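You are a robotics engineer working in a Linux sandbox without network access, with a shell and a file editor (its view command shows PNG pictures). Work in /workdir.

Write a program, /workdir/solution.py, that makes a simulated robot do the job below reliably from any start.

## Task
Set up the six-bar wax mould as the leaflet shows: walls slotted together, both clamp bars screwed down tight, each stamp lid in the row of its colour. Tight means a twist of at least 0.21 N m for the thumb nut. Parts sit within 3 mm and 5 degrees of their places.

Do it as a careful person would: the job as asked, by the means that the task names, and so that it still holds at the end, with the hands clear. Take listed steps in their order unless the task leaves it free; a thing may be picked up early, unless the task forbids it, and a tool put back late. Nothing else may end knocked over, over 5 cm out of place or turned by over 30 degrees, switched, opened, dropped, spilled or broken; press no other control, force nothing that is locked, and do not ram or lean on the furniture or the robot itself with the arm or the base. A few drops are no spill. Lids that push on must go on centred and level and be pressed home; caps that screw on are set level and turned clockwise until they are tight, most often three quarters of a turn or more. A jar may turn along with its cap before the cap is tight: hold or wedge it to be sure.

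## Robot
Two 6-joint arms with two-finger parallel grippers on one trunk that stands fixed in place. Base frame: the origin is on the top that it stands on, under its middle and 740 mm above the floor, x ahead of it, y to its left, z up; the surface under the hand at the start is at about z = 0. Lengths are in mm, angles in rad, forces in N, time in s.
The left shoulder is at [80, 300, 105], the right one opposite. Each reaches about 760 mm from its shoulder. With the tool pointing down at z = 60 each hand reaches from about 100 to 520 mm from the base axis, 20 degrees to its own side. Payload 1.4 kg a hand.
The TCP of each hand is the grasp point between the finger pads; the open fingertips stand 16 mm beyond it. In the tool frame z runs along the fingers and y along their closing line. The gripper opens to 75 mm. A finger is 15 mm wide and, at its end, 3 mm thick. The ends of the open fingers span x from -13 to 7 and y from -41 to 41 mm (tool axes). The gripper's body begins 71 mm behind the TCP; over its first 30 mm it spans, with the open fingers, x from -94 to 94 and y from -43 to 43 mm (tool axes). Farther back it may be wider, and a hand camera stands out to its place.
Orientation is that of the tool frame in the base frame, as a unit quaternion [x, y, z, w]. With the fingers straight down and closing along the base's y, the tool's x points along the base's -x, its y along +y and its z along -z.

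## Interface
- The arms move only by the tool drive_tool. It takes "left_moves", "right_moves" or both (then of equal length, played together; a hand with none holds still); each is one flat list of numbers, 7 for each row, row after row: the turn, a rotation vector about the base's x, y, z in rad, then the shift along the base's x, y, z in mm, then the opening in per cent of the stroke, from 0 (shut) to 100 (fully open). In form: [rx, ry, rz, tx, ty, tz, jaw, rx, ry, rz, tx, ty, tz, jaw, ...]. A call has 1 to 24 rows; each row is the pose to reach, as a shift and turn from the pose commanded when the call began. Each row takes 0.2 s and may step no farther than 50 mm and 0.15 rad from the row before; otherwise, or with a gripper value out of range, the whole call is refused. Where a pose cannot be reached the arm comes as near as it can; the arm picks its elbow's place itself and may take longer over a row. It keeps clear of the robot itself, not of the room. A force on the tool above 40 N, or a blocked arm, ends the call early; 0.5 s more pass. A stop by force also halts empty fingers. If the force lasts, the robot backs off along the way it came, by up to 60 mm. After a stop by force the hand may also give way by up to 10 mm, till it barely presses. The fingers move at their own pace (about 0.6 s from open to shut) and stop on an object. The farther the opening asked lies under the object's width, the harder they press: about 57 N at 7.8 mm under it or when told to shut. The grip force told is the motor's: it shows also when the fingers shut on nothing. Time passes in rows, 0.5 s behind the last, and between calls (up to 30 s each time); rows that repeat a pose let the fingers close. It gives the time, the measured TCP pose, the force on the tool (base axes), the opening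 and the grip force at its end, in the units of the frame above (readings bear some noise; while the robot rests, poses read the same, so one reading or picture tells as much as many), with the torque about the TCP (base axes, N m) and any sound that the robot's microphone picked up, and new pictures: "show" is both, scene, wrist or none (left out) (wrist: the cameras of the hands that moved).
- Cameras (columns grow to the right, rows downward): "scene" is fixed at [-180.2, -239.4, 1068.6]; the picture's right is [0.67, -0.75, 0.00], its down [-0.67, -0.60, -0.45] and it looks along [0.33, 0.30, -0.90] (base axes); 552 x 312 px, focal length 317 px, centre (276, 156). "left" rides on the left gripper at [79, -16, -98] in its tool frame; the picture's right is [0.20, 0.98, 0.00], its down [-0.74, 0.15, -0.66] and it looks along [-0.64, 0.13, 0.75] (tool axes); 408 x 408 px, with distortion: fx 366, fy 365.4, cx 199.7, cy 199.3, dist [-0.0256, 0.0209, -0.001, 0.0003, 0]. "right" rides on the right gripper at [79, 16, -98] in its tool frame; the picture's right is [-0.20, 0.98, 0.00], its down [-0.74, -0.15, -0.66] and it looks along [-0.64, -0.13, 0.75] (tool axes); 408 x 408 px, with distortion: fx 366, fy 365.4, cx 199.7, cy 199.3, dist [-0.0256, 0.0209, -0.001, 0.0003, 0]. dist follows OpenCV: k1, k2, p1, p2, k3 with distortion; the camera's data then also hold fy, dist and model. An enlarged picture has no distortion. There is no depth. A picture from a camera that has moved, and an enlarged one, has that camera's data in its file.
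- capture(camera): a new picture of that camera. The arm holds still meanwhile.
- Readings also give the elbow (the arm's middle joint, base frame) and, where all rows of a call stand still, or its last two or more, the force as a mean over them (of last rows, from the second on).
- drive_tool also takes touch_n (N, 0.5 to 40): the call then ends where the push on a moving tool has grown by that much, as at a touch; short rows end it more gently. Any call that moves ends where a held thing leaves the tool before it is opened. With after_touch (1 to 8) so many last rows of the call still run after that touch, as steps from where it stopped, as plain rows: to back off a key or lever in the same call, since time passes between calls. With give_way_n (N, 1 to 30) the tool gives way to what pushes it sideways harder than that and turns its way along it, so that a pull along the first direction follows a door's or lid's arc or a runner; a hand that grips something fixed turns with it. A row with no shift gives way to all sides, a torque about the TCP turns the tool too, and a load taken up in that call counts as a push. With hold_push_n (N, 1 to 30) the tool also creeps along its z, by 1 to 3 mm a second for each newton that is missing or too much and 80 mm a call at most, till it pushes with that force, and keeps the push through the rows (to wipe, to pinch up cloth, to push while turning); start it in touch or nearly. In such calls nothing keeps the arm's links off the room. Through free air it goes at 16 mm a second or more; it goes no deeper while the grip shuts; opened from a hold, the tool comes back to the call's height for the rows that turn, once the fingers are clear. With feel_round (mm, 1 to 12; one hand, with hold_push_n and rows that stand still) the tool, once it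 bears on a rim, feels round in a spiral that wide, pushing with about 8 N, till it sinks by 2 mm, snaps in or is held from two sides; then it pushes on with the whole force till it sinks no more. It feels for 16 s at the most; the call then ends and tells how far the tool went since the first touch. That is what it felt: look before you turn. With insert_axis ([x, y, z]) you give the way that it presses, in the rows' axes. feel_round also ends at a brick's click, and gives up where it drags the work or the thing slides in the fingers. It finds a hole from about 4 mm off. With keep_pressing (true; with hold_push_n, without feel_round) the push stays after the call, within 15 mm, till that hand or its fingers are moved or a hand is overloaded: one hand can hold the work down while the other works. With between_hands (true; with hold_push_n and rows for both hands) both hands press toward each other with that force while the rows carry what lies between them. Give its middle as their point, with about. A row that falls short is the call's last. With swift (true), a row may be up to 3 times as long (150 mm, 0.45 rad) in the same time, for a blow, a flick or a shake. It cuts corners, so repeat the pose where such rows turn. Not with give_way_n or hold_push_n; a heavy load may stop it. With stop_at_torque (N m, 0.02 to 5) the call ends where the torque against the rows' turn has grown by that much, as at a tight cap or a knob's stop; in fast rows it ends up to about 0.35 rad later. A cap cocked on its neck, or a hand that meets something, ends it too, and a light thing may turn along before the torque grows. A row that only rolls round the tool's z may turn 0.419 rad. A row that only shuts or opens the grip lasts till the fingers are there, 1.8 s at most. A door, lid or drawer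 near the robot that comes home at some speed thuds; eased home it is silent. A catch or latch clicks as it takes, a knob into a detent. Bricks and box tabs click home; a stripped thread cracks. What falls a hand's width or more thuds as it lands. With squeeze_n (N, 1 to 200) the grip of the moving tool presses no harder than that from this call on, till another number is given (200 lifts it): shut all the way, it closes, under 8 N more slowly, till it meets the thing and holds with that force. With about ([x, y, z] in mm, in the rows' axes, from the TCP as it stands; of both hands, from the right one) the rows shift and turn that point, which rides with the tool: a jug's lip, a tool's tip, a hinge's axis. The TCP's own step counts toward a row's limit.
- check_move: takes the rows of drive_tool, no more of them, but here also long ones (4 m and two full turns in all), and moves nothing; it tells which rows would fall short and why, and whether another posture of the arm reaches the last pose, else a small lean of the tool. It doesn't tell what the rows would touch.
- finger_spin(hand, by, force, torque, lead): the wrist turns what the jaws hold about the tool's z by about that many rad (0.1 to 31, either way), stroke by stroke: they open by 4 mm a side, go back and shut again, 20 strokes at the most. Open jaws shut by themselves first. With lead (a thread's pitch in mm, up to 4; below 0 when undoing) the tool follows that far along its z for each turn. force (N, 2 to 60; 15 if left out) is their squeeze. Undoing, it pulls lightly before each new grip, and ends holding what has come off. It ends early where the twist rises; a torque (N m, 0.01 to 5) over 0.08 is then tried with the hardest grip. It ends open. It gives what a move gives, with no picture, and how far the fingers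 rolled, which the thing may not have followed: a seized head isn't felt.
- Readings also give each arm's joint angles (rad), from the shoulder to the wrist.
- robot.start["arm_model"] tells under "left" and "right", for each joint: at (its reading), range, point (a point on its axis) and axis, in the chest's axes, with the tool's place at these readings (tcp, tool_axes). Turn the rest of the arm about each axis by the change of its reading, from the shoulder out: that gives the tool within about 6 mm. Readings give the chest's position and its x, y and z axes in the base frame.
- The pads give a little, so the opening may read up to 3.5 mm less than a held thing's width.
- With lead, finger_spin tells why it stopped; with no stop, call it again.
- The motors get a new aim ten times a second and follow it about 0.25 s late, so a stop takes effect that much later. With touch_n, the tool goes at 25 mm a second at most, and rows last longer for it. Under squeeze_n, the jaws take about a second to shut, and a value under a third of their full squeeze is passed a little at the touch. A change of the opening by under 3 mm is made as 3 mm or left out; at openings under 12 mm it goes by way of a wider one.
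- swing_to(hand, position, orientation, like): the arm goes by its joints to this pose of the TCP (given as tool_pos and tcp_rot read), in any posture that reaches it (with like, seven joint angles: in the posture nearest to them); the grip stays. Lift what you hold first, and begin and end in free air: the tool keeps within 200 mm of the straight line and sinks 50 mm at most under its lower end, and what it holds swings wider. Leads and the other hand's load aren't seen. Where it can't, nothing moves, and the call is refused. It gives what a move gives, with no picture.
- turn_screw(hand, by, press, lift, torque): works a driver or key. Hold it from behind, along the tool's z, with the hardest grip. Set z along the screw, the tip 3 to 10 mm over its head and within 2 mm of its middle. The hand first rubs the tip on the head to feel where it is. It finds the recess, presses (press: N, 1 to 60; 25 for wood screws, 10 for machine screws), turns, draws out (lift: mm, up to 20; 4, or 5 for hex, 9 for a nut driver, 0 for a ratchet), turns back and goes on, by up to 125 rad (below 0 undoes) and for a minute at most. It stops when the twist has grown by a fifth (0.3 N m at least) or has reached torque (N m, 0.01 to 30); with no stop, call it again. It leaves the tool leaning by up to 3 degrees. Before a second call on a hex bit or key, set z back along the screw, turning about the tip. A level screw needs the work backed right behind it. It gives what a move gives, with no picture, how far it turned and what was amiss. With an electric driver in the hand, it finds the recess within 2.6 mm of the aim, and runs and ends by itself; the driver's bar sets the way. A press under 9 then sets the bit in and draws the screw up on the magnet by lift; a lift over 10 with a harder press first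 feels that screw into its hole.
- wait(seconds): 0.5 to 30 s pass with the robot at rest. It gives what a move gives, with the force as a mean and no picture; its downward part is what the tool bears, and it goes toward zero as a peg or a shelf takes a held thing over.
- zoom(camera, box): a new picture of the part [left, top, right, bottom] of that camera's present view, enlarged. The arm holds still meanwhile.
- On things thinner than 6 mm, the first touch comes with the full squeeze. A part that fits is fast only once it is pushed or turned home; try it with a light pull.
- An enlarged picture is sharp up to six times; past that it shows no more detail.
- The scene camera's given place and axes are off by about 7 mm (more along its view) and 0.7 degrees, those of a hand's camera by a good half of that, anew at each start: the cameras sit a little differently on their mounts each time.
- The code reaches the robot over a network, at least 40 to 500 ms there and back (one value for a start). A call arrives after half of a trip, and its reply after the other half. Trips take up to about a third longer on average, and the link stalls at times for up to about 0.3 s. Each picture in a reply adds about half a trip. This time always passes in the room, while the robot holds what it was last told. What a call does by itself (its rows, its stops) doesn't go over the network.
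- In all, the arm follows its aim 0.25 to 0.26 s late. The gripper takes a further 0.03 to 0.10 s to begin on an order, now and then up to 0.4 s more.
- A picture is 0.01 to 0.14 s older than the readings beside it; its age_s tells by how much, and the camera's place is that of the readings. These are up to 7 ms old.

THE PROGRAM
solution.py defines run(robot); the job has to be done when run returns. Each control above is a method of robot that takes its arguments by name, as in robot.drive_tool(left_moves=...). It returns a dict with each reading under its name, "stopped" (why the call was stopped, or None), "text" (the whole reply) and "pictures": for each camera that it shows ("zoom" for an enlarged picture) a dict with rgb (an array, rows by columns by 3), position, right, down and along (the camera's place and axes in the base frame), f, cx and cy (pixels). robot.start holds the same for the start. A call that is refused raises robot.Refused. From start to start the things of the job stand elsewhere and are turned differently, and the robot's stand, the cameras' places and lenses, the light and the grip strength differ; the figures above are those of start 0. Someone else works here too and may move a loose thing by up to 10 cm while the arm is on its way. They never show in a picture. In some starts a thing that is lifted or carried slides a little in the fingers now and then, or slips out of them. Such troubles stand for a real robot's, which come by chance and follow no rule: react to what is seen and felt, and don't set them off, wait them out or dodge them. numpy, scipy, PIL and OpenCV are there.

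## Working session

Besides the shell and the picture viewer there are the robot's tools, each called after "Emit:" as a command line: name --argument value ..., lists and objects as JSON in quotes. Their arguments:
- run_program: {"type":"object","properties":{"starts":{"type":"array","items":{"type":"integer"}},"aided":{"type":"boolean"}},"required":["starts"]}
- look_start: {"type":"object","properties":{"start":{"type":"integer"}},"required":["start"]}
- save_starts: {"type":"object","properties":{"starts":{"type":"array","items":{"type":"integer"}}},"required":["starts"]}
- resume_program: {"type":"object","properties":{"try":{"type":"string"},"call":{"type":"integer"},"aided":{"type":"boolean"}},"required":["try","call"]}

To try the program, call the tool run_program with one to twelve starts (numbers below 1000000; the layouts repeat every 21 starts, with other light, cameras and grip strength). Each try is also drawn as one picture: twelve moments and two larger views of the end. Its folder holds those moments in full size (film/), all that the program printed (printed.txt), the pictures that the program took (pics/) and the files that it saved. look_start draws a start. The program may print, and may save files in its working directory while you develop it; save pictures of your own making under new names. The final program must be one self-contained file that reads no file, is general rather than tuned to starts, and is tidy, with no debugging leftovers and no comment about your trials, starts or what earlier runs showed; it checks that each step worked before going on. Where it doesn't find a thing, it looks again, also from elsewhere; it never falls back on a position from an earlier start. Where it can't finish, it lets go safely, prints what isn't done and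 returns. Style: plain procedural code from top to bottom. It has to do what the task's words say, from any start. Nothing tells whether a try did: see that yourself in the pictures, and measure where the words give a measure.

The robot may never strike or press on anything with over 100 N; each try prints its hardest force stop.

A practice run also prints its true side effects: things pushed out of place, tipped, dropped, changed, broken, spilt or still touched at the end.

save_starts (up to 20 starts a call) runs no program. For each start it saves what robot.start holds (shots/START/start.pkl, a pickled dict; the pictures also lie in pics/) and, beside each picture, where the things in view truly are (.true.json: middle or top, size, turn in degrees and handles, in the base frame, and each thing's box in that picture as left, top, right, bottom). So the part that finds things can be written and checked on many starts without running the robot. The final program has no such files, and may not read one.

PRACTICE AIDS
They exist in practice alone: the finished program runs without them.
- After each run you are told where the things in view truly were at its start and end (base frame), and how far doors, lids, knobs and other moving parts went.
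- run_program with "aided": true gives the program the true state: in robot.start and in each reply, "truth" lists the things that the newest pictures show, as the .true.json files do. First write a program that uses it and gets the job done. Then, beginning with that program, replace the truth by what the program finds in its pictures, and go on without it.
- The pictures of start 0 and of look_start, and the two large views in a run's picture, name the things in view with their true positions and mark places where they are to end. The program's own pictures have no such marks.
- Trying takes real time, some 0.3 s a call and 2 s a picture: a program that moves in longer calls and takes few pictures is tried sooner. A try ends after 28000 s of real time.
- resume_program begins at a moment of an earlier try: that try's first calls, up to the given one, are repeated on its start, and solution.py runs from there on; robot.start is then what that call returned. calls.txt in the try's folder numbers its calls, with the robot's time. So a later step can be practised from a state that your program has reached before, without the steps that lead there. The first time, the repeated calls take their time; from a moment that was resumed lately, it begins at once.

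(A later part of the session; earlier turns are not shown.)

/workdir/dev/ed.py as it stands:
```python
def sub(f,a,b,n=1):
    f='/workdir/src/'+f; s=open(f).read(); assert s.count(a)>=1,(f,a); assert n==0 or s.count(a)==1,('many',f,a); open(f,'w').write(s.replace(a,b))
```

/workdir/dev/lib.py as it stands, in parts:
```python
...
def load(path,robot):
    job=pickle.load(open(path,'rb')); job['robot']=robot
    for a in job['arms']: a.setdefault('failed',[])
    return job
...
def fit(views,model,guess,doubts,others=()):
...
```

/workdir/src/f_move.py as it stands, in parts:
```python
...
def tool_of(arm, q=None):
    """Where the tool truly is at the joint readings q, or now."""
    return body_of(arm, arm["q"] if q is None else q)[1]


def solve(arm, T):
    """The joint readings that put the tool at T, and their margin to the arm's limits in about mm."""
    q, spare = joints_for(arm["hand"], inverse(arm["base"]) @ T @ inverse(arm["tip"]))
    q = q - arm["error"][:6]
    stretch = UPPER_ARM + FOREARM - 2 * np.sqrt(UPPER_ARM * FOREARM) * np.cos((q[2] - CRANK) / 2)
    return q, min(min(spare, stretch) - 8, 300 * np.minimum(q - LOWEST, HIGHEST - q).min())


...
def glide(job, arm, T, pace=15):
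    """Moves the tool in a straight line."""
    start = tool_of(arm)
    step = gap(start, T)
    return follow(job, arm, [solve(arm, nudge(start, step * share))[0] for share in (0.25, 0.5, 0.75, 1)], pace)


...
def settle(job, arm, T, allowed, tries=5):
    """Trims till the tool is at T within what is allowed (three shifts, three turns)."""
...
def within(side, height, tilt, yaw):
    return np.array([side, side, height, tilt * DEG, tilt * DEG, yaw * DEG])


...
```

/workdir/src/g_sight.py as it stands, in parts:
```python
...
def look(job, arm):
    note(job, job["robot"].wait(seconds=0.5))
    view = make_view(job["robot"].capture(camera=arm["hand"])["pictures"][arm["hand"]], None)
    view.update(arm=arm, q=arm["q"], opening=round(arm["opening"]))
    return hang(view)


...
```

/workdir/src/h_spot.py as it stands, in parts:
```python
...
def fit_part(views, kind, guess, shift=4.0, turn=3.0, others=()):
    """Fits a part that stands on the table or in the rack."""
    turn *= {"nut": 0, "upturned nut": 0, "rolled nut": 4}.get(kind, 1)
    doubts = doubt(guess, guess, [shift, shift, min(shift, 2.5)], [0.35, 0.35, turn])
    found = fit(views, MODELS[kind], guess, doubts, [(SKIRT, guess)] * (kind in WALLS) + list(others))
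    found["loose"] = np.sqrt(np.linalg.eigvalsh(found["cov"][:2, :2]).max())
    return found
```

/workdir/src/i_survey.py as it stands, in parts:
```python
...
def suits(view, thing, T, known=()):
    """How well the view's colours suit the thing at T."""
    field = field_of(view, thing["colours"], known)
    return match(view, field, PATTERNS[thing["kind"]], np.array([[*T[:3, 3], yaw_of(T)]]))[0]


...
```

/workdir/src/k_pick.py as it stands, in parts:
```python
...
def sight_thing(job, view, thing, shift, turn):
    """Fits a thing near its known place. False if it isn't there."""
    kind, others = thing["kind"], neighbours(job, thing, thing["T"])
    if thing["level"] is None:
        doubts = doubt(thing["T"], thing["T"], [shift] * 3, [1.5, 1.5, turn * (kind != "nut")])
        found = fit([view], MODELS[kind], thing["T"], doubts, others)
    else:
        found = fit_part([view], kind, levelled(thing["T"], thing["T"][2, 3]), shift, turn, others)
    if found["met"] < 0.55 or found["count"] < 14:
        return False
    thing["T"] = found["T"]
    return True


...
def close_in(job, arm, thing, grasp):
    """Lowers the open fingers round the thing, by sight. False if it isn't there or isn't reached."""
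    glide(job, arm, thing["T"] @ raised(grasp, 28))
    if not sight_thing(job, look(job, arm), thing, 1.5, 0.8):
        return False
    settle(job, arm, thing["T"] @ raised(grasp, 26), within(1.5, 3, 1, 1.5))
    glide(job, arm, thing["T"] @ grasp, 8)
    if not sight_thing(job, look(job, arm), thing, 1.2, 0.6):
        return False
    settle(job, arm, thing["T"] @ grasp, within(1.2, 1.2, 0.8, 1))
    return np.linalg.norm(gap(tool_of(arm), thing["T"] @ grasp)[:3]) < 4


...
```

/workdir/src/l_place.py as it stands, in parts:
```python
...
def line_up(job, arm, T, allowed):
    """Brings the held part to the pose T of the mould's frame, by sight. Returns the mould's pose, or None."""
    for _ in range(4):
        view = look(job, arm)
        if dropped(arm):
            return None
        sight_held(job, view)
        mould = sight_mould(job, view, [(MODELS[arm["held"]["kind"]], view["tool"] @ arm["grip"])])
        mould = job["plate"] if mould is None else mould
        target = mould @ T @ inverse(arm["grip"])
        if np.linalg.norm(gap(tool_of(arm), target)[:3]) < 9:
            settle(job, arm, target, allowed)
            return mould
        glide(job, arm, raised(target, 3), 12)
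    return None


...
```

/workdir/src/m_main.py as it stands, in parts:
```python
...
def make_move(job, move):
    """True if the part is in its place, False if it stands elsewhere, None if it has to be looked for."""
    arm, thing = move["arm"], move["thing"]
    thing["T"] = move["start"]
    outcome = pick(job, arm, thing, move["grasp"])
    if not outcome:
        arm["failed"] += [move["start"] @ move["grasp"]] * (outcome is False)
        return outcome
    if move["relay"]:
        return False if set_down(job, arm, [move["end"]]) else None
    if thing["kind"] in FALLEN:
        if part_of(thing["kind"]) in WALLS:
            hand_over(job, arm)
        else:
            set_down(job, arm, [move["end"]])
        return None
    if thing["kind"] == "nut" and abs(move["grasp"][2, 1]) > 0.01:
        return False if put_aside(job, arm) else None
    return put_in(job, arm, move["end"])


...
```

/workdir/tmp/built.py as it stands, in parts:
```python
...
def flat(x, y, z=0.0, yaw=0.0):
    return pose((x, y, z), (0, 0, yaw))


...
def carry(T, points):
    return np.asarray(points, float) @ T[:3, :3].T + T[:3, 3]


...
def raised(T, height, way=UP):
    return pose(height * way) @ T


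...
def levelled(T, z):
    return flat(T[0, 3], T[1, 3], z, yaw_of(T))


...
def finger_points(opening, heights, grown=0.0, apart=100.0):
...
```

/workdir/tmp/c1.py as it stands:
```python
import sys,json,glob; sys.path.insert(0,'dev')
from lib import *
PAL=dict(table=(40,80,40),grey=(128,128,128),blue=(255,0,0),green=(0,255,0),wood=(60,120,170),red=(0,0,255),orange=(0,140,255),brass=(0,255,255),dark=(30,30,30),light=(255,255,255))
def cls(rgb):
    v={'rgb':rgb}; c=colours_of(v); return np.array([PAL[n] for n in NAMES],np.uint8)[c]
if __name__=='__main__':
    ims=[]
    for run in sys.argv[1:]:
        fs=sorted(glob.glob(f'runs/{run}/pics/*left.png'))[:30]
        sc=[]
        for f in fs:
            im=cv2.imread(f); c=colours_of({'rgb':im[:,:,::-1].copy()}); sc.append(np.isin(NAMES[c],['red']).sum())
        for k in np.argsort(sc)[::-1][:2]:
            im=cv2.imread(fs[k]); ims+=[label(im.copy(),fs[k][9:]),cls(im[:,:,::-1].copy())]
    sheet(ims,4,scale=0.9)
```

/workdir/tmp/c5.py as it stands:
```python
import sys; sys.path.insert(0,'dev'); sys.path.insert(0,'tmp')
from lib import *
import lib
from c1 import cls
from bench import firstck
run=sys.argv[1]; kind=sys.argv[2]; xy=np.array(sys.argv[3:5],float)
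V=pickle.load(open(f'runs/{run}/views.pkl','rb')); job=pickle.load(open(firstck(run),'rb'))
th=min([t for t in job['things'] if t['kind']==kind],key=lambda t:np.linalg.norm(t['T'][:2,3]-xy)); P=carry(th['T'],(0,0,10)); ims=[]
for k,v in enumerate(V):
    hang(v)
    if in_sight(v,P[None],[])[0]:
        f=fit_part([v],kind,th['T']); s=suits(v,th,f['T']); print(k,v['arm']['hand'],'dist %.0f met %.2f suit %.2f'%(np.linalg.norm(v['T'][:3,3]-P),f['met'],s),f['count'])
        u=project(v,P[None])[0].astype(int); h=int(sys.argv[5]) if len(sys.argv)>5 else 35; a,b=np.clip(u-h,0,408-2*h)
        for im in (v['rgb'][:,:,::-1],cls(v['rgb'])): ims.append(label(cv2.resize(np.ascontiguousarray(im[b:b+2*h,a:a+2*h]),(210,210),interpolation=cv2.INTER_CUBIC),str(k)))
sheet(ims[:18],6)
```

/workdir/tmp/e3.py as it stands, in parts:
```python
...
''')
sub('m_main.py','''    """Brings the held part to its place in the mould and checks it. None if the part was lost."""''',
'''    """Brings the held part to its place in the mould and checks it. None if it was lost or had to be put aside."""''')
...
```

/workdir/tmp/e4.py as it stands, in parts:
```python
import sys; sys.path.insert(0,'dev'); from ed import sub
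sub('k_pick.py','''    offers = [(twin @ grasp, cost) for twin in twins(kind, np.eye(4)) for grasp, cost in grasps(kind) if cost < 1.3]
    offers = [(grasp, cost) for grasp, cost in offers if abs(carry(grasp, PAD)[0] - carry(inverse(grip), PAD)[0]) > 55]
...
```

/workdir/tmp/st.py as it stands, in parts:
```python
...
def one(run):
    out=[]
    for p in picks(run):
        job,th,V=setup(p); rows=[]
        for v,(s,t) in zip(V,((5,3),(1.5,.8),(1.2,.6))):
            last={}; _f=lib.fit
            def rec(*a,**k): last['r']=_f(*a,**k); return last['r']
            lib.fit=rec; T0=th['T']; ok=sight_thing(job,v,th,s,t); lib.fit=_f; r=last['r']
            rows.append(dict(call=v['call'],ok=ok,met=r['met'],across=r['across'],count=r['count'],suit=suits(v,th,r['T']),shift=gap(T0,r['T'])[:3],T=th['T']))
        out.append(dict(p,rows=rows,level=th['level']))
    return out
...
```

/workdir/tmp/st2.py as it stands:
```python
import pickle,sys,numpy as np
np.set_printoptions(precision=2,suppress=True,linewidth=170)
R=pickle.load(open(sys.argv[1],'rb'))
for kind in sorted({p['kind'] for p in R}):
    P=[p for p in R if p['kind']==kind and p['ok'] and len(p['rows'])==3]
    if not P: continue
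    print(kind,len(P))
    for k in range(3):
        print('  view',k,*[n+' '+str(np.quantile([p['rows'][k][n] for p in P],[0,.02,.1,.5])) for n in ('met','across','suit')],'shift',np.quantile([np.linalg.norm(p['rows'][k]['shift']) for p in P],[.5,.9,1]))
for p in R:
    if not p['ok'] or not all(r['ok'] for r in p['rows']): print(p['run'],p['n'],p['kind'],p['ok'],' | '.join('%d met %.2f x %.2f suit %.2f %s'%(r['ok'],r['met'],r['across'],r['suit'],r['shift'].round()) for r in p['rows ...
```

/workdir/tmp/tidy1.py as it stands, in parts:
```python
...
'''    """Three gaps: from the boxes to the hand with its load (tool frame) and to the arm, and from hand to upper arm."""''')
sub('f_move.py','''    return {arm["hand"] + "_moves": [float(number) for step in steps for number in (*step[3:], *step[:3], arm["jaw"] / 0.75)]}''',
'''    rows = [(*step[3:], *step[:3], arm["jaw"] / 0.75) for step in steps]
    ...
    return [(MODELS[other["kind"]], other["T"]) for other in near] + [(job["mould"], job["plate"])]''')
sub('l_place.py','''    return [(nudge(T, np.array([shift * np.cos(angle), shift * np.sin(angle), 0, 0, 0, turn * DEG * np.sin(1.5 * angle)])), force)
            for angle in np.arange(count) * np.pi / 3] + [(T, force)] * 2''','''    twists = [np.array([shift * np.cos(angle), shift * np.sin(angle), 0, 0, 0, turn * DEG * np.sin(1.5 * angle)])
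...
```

```bash
cd /workdir && python3 - <<'E'
import sys; sys.path.insert(0,'dev')
from ed import sub
sub('k_pick.py','''        found = fit([view], MODELS[kind], thing["T"], doubts, others)
    else:
        found = fit_part([view], kind, levelled(thing["T"], thing["T"][2, 3]), shift, turn, others)
    if found["met"] < 0.55 or found["count"] < 14:
        return False
    thing["T"] = found["T"]
    return True
''','''        fits = [fit([view], MODELS[kind], thing["T"], doubts, others)]
    else:
        guess = levelled(thing["T"], thing["T"][2, 3])
        starts = [(guess, shift)] + [(guess @ flat(0, side), 2) for side in (0, -7, 7) if shift > 2]
        fits = [fit_part([view], kind, T, reach, turn, others) for T, reach in starts]
        fits = [found for found in fits if suits(view, thing, found["T"]) > -0.03]
    fits = [found for found in fits if found["met"] > 0.55 and found["count"] >= 14]
    if fits:
        thing["T"] = max(fits, key=lambda found: found["met"] + suits(view, thing, found["T"]) / 2)["T"]
    return bool(fits)
''')
s=open('tmp/st.py').read()
s=s.replace("""            last={}; _f=lib.fit
            def rec(*a,**k): last['r']=_f(*a,**k); return last['r']
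            lib.fit=rec; T0=th['T']; ok=sight_thing(job,v,th,s,t); lib.fit=_f; r=last['r']
""","""            last=[]; _f=lib.fit
            def rec(*a,**k): last.append(_f(*a,**k)); return last[-1]
            lib.fit=rec; T0=th['T']; ok=sight_thing(job,v,th,s,t); lib.fit=_f; r=next((x for x in last if x['T'] is th['T']),last[0])
""").replace("T=th['T']))","T=th['T'],tip=carry(v['tool'],finger_points(0,FINGER_Z)*[1,0,1])[:,2].min()-th['T'][2,3]-TIP_HEIGHTS[th['kind']]))")
open('tmp/st.py','w').write(s)
E
time python3 tmp/st.py tmp/st_new.pkl 067 064 056; python3 tmp/st2.py tmp/st_new.pkl | grep -v "056_"; python3 - <<'E'
import pickle,numpy as np
np.set_printoptions(precision=1,suppress=True,linewidth=170)
A=pickle.load(open('tmp/st_old.pkl','rb'));B=pickle.load(open('tmp/st_new.pkl','rb'))
for a,b in zip(A,B):
    d=[np.linalg.norm(x['T'][:3,3]-y['T'][:3,3]) for x,y in zip(a['rows'],b['rows'])]
    if d[0]>3.5 or d[-1]>1.5 or [r['ok'] for r in a['rows']]!=[r['ok'] for r in b['rows']]: print(a['run'],a['n'],a['kind'],np.array(d),'old',[round(r['met'],2) for r in a['rows']],a['rows'][1]['shift'] if len(d)>1 else '','new',[round(r['met'],2) for r in b['rows']],b['rows'][1]['shift'] if len(d)>1 else '')
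for k in ('long wall','short wall','bar','nut','lid'):
    print(k,np.quantile([p['rows'][2]['tip'] for p in B if p['kind']==k and len(p['rows'])==3 and p['ok']],[0,.05,.5,.95,.99,1]))
print([(p['run'],p['n'],p['kind'],round(p['rows'][2]['tip'],1)) for p in B if len(p['rows'])==3 and not p['ok']])
E
```

```text
446
bar 49
  view 0 met [0.84 0.84 0.91 1.  ] across [0.57 0.63 0.86 1.  ] suit [0.27 0.32 0.41 0.52] shift [ 2.31  4.69 12.44]
  view 1 met [0.83 0.85 0.9  0.98] across [0.71 0.77 0.85 0.98] suit [0.   0.11 0.2  0.37] shift [1.32 2.99 6.66]
  view 2 met [0.83 0.84 0.85 0.97] across [0.79 0.8  0.86 0.96] suit [0.   0.03 0.11 0.25] shift [1.47 3.32 4.75]
lid 141
  view 0 met [0.8  0.85 0.89 0.94] across [0.7  0.73 0.81 0.91] suit [0.5  0.55 0.62 0.74] shift [2.81 4.95 8.17]
  view 1 met [0.68 0.73 0.81 0.92] across [0.53 0.57 0.66 0.88] suit [0.54 0.61 0.68 0.83] shift [1.34 2.97 3.85]
  view 2 met [0.54 0.7  0.77 0.89] across [0.47 0.56 0.65 0.87] suit [0.21 0.32 0.5  0.73] shift [1.25 2.54 3.63]
long wall 76
  view 0 met [0.81 0.83 0.87 0.93] across [0.47 0.56 0.69 0.84] suit [0.17 0.21 0.24 0.31] shift [1.82 3.61 7.63]
  view 1 met [0.75 0.77 0.81 0.89] across [0.36 0.67 0.71 0.82] suit [0.17 0.2  0.22 0.28] shift [1.17 2.31 4.7 ]
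  view 2 met [0.72 0.77 0.84 0.92] across [0.14 0.19 0.51 0.85] suit [0.   0.06 0.08 0.12] shift [1.25 1.99 2.95]
nut 52
  view 0 met [0.81 0.81 0.86 0.91] across [0.76 0.79 0.83 0.88] suit [0.67 0.7  0.89 1.  ] shift [ 2.77  4.97 10.89]
  view 1 met [0.75 0.77 0.87 0.92] across [0.71 0.72 0.81 0.88] suit [0.6  0.65 0.78 0.95] shift [1.57 2.76 3.81]
  view 2 met [0.65 0.72 0.86 0.93] across [0.61 0.7  0.83 0.9 ] suit [0.34 0.39 0.42 0.7 ] shift [1.12 1.88 2.51]
rolled nut 2
  view 0 met [0.62 0.63 0.64 0.68] across [0.62 0.62 0.62 0.62] suit [0.89 0.89 0.89 0.9 ] shift [2.49 3.27 3.46]
  view 1 met [0.68 0.69 0.7  0.76] across [0.64 0.64 0.65 0.71] suit [0.74 0.74 0.75 0.77] shift [1.94 2.54 2.69]
  view 2 met [0.81 0.81 0.82 0.84] across [0.72 0.72 0.73 0.76] suit [0.54 0.54 0.54 0.54] shift [0.41 0.5  0.52]
short wall 99
  view 0 met [0.78 0.82 0.89 0.94] across [0.03 0.32 0.48 0.88] suit [0.25 0.29 0.35 0.5 ] shift [ 2.61  5.93 12.54]
  view 1 met [0.66 0.76 0.8  0.89] across [0.06 0.34 0.38 0.8 ] suit [0.17 0.31 0.41 0.51] shift [1.63 3.19 5.49]
  view 2 met [0.78 0.82 0.85 0.91] across [0.46 0.57 0.73 0.87] suit [0.17 0.18 0.34 0.46] shift [1.34 2.4  3.93]
067_start141 864 lid False 1 met 0.95 x 0.93 suit 0.79 [-1.  1.  1.] | 0 met 0.32 x 0.31 suit -0.01 [ 0. -0. -1.]
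067_start141 873 lid False 0 met 0.36 x 0.28 suit 0.19 [-14.  11.  -5.]
067_start144 347 short wall False 1 met 0.81 x 0.75 suit 0.40 [-3.  1.  5.] | 1 met 0.91 x 0.71 suit 0.37 [ 0. -1.  3.] | 1 met 0.79 x 0.81 suit 0.35 [-2. -0.  0.]
067_start144 519 short wall False 1 met 0.63 x 0.50 suit 0.52 [-1. -0.  2.] | 1 met 0.78 x 0.74 suit 0.36 [ 1. -2.  0.]
067_start144 890 nut False 1 met 0.81 x 0.77 suit 0.98 [-2.  1.  1.] | 1 met 0.78 x 0.74 suit 0.95 [ 1. -0.  1.] | 1 met 0.79 x 0.78 suit 0.95 [-1. -0. -0.]
067_start252 811 lid False 1 met 0.94 x 0.86 suit 0.90 [ 1. -0. -0.] | 0 met 0.23 x 0.17 suit -0.06 [-1. -0. -1.]
067_start252 820 lid False 0 met 0.26 x 0.21 suit -0.08 [ 4.  1. -4.]
067_start252 1050 lid True 1 met 0.86 x 0.81 suit 0.62 [ 1. -1. -1.] | 1 met 0.91 x 0.92 suit 0.66 [-0.  1. -1.] | 0 met 0.54 x 0.47 suit 0.32 [ 0. -1. -0.]
067_start294 800 rolled nut False 1 met 0.94 x 0.91 suit 0.80 [-5.  1.  1.]
067_start141 222 long wall [4.  0.8 0.2] old [np.float64(0.93), np.float64(0.93), np.float64(0.98)] [-0.3  1.4 -0.6] new [np.float64(0.96), np.float64(0.92), np.float64(0.99)] [ 1.9  1.5 -2.9]
067_start144 277 short wall [3.9 1.1 0.3] old [np.float64(0.91), np.float64(0.79), np.float64(0.84)] [4.1 0.7 1. ] new [np.float64(0.95), np.float64(0.79), np.float64(0.82)] [0.8 0.8 0.5]
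067_start144 311 short wall [3.7 4.3 1.4] old [np.float64(0.87), np.float64(0.56), np.float64(0.8)] [ 4.  -0.9  1.4] new [np.float64(0.88), np.float64(0.69), np.float64(0.81)] [ 4.6 -0.8  1.4]
067_start144 347 short wall [15.7 15.3 18.8] old [np.float64(0.77), np.float64(0.55), np.float64(0.55)] [ 0.7 -1.   2.7] new [np.float64(0.81), np.float64(0.91), np.float64(0.79)] [ 0.  -0.8  2.6]
067_start144 519 short wall [12.6 14.9] old [np.float64(0.57), np.float64(0.44)] [-0.4 -2.7 -0.7] new [np.float64(0.63), np.float64(0.78)] [ 0.8 -2.2  0.3]
067_start144 529 short wall [12.5 14.8 15. ] old [np.float64(0.29), np.float64(0.6), np.float64(0.61)] [ 0.1  2.8 -0.2] new [np.float64(0.85), np.float64(0.93), np.float64(0.99)] [0.5 0.8 1.1]
067_start252 1050 lid [0.7 0.1 1.3] old [np.float64(0.85), np.float64(0.91), np.float64(0.55)] [-0.6  0.8 -0.4] new [np.float64(0.86), np.float64(0.91), np.float64(0.54)] [-0.4  1.4 -0.8]
067_start270 422 short wall [11.6 13.5  4.8] old [np.float64(0.59), np.float64(0.6), np.float64(0.75)] [ 1.5 -0.9  2.2] new [np.float64(0.78), np.float64(0.78), np.float64(0.82)] [ 2.6 -0.4  0.7]
067_start270 457 short wall [1.3 0.8 1.6] old [np.float64(0.82), np.float64(1.0), np.float64(0.97)] [ 2.2 -1.3  1.2] new [np.float64(0.89), np.float64(0.97), np.float64(0.94)] [ 2.  -1.3  1.6]
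067_start281 258 short wall [5.  1.4 0.7] old [np.float64(0.83), np.float64(0.83), np.float64(0.87)] [2.1 0.4 0.1] new [np.float64(0.98), np.float64(0.84), np.float64(0.85)] [-2.1  0.8 -1.7]
067_start281 290 short wall [4.8 3.5 1.3] old [np.float64(0.81), np.float64(0.89), np.float64(0.89)] [2.5 0.1 1.1] new [np.float64(0.91), np.float64(0.78), np.float64(0.86)] [0.2 0.4 0.4]
067_start294 184 long wall [4.4 2.3 3.6] old [np.float64(0.89), np.float64(0.8), np.float64(0.82)] [ 1.   0.5 -1.2] new [np.float64(0.9), np.float64(0.83), np.float64(0.86)] [0.5 0.5 0.9]
067_start294 397 short wall [4.4 2.8 2. ] old [np.float64(0.85), np.float64(0.88), np.float64(0.88)] [-0.8 -0.  -0.3] new [np.float64(0.91), np.float64(0.9), np.float64(0.89)] [-2.   0.9 -0.8]
067_start298 308 short wall [3.9 6.5 0.9] old [np.float64(0.89), np.float64(0.73), np.float64(0.92)] [ 0.9 -2.2 -2.1] new [np.float64(0.93), np.float64(0.93), np.float64(0.93)] [-1.9 -1.9 -3.1]
056_start117 325 short wall [4.1 3.  0.9] old [np.float64(0.89), np.float64(0.85), np.float64(0.92)] [ 2.7 -1.  -3.3] new [np.float64(0.9), np.float64(0.85), np.float64(0.92)] [ 2.3 -1.  -2. ]
056_start118 607 bar [0.2 0.1 2.2] old [np.float64(1.0), np.float64(0.99), np.float64(0.93)] [-0.6 -0.6  0.6] new [np.float64(1.0), np.float64(0.98), np.float64(0.92)] [-0.6 -0.5  0.8]
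056_start119 658 bar [3.6 1.  0.3] old [np.float64(0.98), np.float64(0.98), np.float64(1.0)] [ 0.1  5.1 -5.9] new [np.float64(0.99), np.float64(1.0), np.float64(1.0)] [-0.1  3.3 -4.1]
056_start121 375 short wall [9.6 2.3 0.3] old [np.float64(0.74), np.float64(0.87), np.float64(0.86)] [-6.  -1.2 -3.3] new [np.float64(0.92), np.float64(0.91), np.float64(0.86)] [ 0.8 -1.2 -0.6]
056_start125 427 bar [4.9 2.4 1.3] old [np.float64(0.93), np.float64(0.96), np.float64(0.98)] [ 1.2  0.7 -2.2] new [np.float64(0.99), np.float64(0.99), np.float64(0.99)] [ 1.5  2.3 -0.2]
056_start127 318 short wall [7.4 2.3 0.7] old [np.float64(0.98), np.float64(0.96), np.float64(0.99)] [5.  1.9 3. ] new [np.float64(0.99), np.float64(0.94), np.float64(0.98)] [-0.4 -0.4  1.9]
056_start132 319 long wall [1.  0.4 3.2] old [np.float64(0.93), np.float64(0.82), np.float64(0.85)] [-1.7 -1.4  0.1] new [np.float64(0.95), np.float64(0.81), np.float64(0.9)] [-2.  -1.6  0.7]
long wall [-3.5 -1.6  0.8  3.9  5.4  5.5]
short wall [-5.9 -1.8  0.6  3.7  4.9 11.1]
bar [-2.  -1.1  0.9  3.6  4.7  5.3]
nut [-5.8 -2.6 -0.3  2.8  4.1  4.9]
lid [-2.8 -2.2  0.4  3.5  5.1  7.1]
[('067_start144', 347, 'short wall', np.float64(12.0)), ('067_start144', 890, 'nut', np.float64(36.0)), ('056_start119', 1007, 'nut', np.float64(8.0)), ('056_start123', 1039, 'nut', np.float64(54.2)), ('056_start123', 1143, 'nut', np.float64(4.2))]
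real	2m3.594s
user	3m44.560s
sys	0m14.219s
```

```bash
cd /workdir && python3 - <<'E'
import sys; sys.path.insert(0,'dev')
from ed import sub
sub('k_pick.py','''    glide(job, arm, thing["T"] @ raised(grasp, 28))
    if not sight_thing(job, look(job, arm), thing, 1.5, 0.8):
        return False
    settle(job, arm, thing["T"] @ raised(grasp, 26), within(1.5, 3, 1, 1.5))
    glide(job, arm, thing["T"] @ grasp, 8)
    if not sight_thing(job, look(job, arm), thing, 1.2, 0.6):
        return False
    settle(job, arm, thing["T"] @ grasp, within(1.2, 1.2, 0.8, 1))
    return np.linalg.norm(gap(tool_of(arm), thing["T"] @ grasp)[:3]) < 4
''','''    glide(job, arm, thing["T"] @ raised(grasp, 28))
    if not sight_thing(job, look(job, arm), thing, 1.5, 0.8):
        return False
    settle(job, arm, thing["T"] @ raised(grasp, 26), within(1.5, 3, 1, 1.5))
    glide(job, arm, thing["T"] @ grasp, 8)
    if not sight_thing(job, look(job, arm), thing, 1.2, 0.6) or short_of(arm, thing["T"] @ grasp) > 10:
        return False
    settle(job, arm, thing["T"] @ grasp, within(1.2, 1.2, 0.8, 1))
    return short_of(arm, thing["T"] @ grasp) < 4
''')
sub('f_move.py','''def solve(arm, T):''','''def short_of(arm, T):
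    return np.linalg.norm(gap(tool_of(arm), T)[:3])


def solve(arm, T):''')
sub('l_place.py','''        if np.linalg.norm(gap(tool_of(arm), target)[:3]) < 9:''','''        if short_of(arm, target) < 9:''')
sub('m_main.py','''        arm["failed"] += [move["start"] @ move["grasp"]] * (outcome is False)
''','''        arm["failed"].append(move["start"] @ move["grasp"])
''')
E
cp dev/whole.py solution.py; time python3 dev/bench.py none 067 064
```

```text
067_start234 MISS ['bar(260,137)', 'bar(204,196)'] FALSE []  
067_start270 MISS ['rolled nut(-46,-7)'] FALSE ['nut(148,308)']  
064_start144 MISS ['short wall(469,841)'] FALSE []  
long wall sightings hist [ 0  1  2 15 18 30] stray 24
short wall sightings hist [ 1 11 20 25 23  8] stray 0
bar sightings hist [ 2  8 13 14  6  1] stray 0
nut sightings hist [ 0  5  7 12 12  7] stray 2
lid sightings hist [ 0  2 14 28 54 34] stray 11
real	8m3.522s
user	15m30.330s
sys	0m9.421s
```

```bash
cd /workdir && grep -E "survey|found" runs/067_start234/log.txt; python3 tmp/c5.py 067_start234 bar 260 137 120
```

```text
169   survey views 52 lacking [('bar', ('dark',))] [('orange', 'red'), ('green',), ('blue',)]
289   found bar [260.32 137.09   0.  ] -87.4
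289   found bar [204.14 196.13   0.  ] 89.2
0 left dist 391 met 0.70 suit 0.18 67
1 left dist 364 met 1.00 suit 0.34 80
2 left dist 363 met 0.98 suit 0.36 104
3 right dist 314 met 1.00 suit 0.35 88
4 right dist 319 met 0.75 suit 0.56 100
5 right dist 371 met 1.00 suit 0.25 58
```

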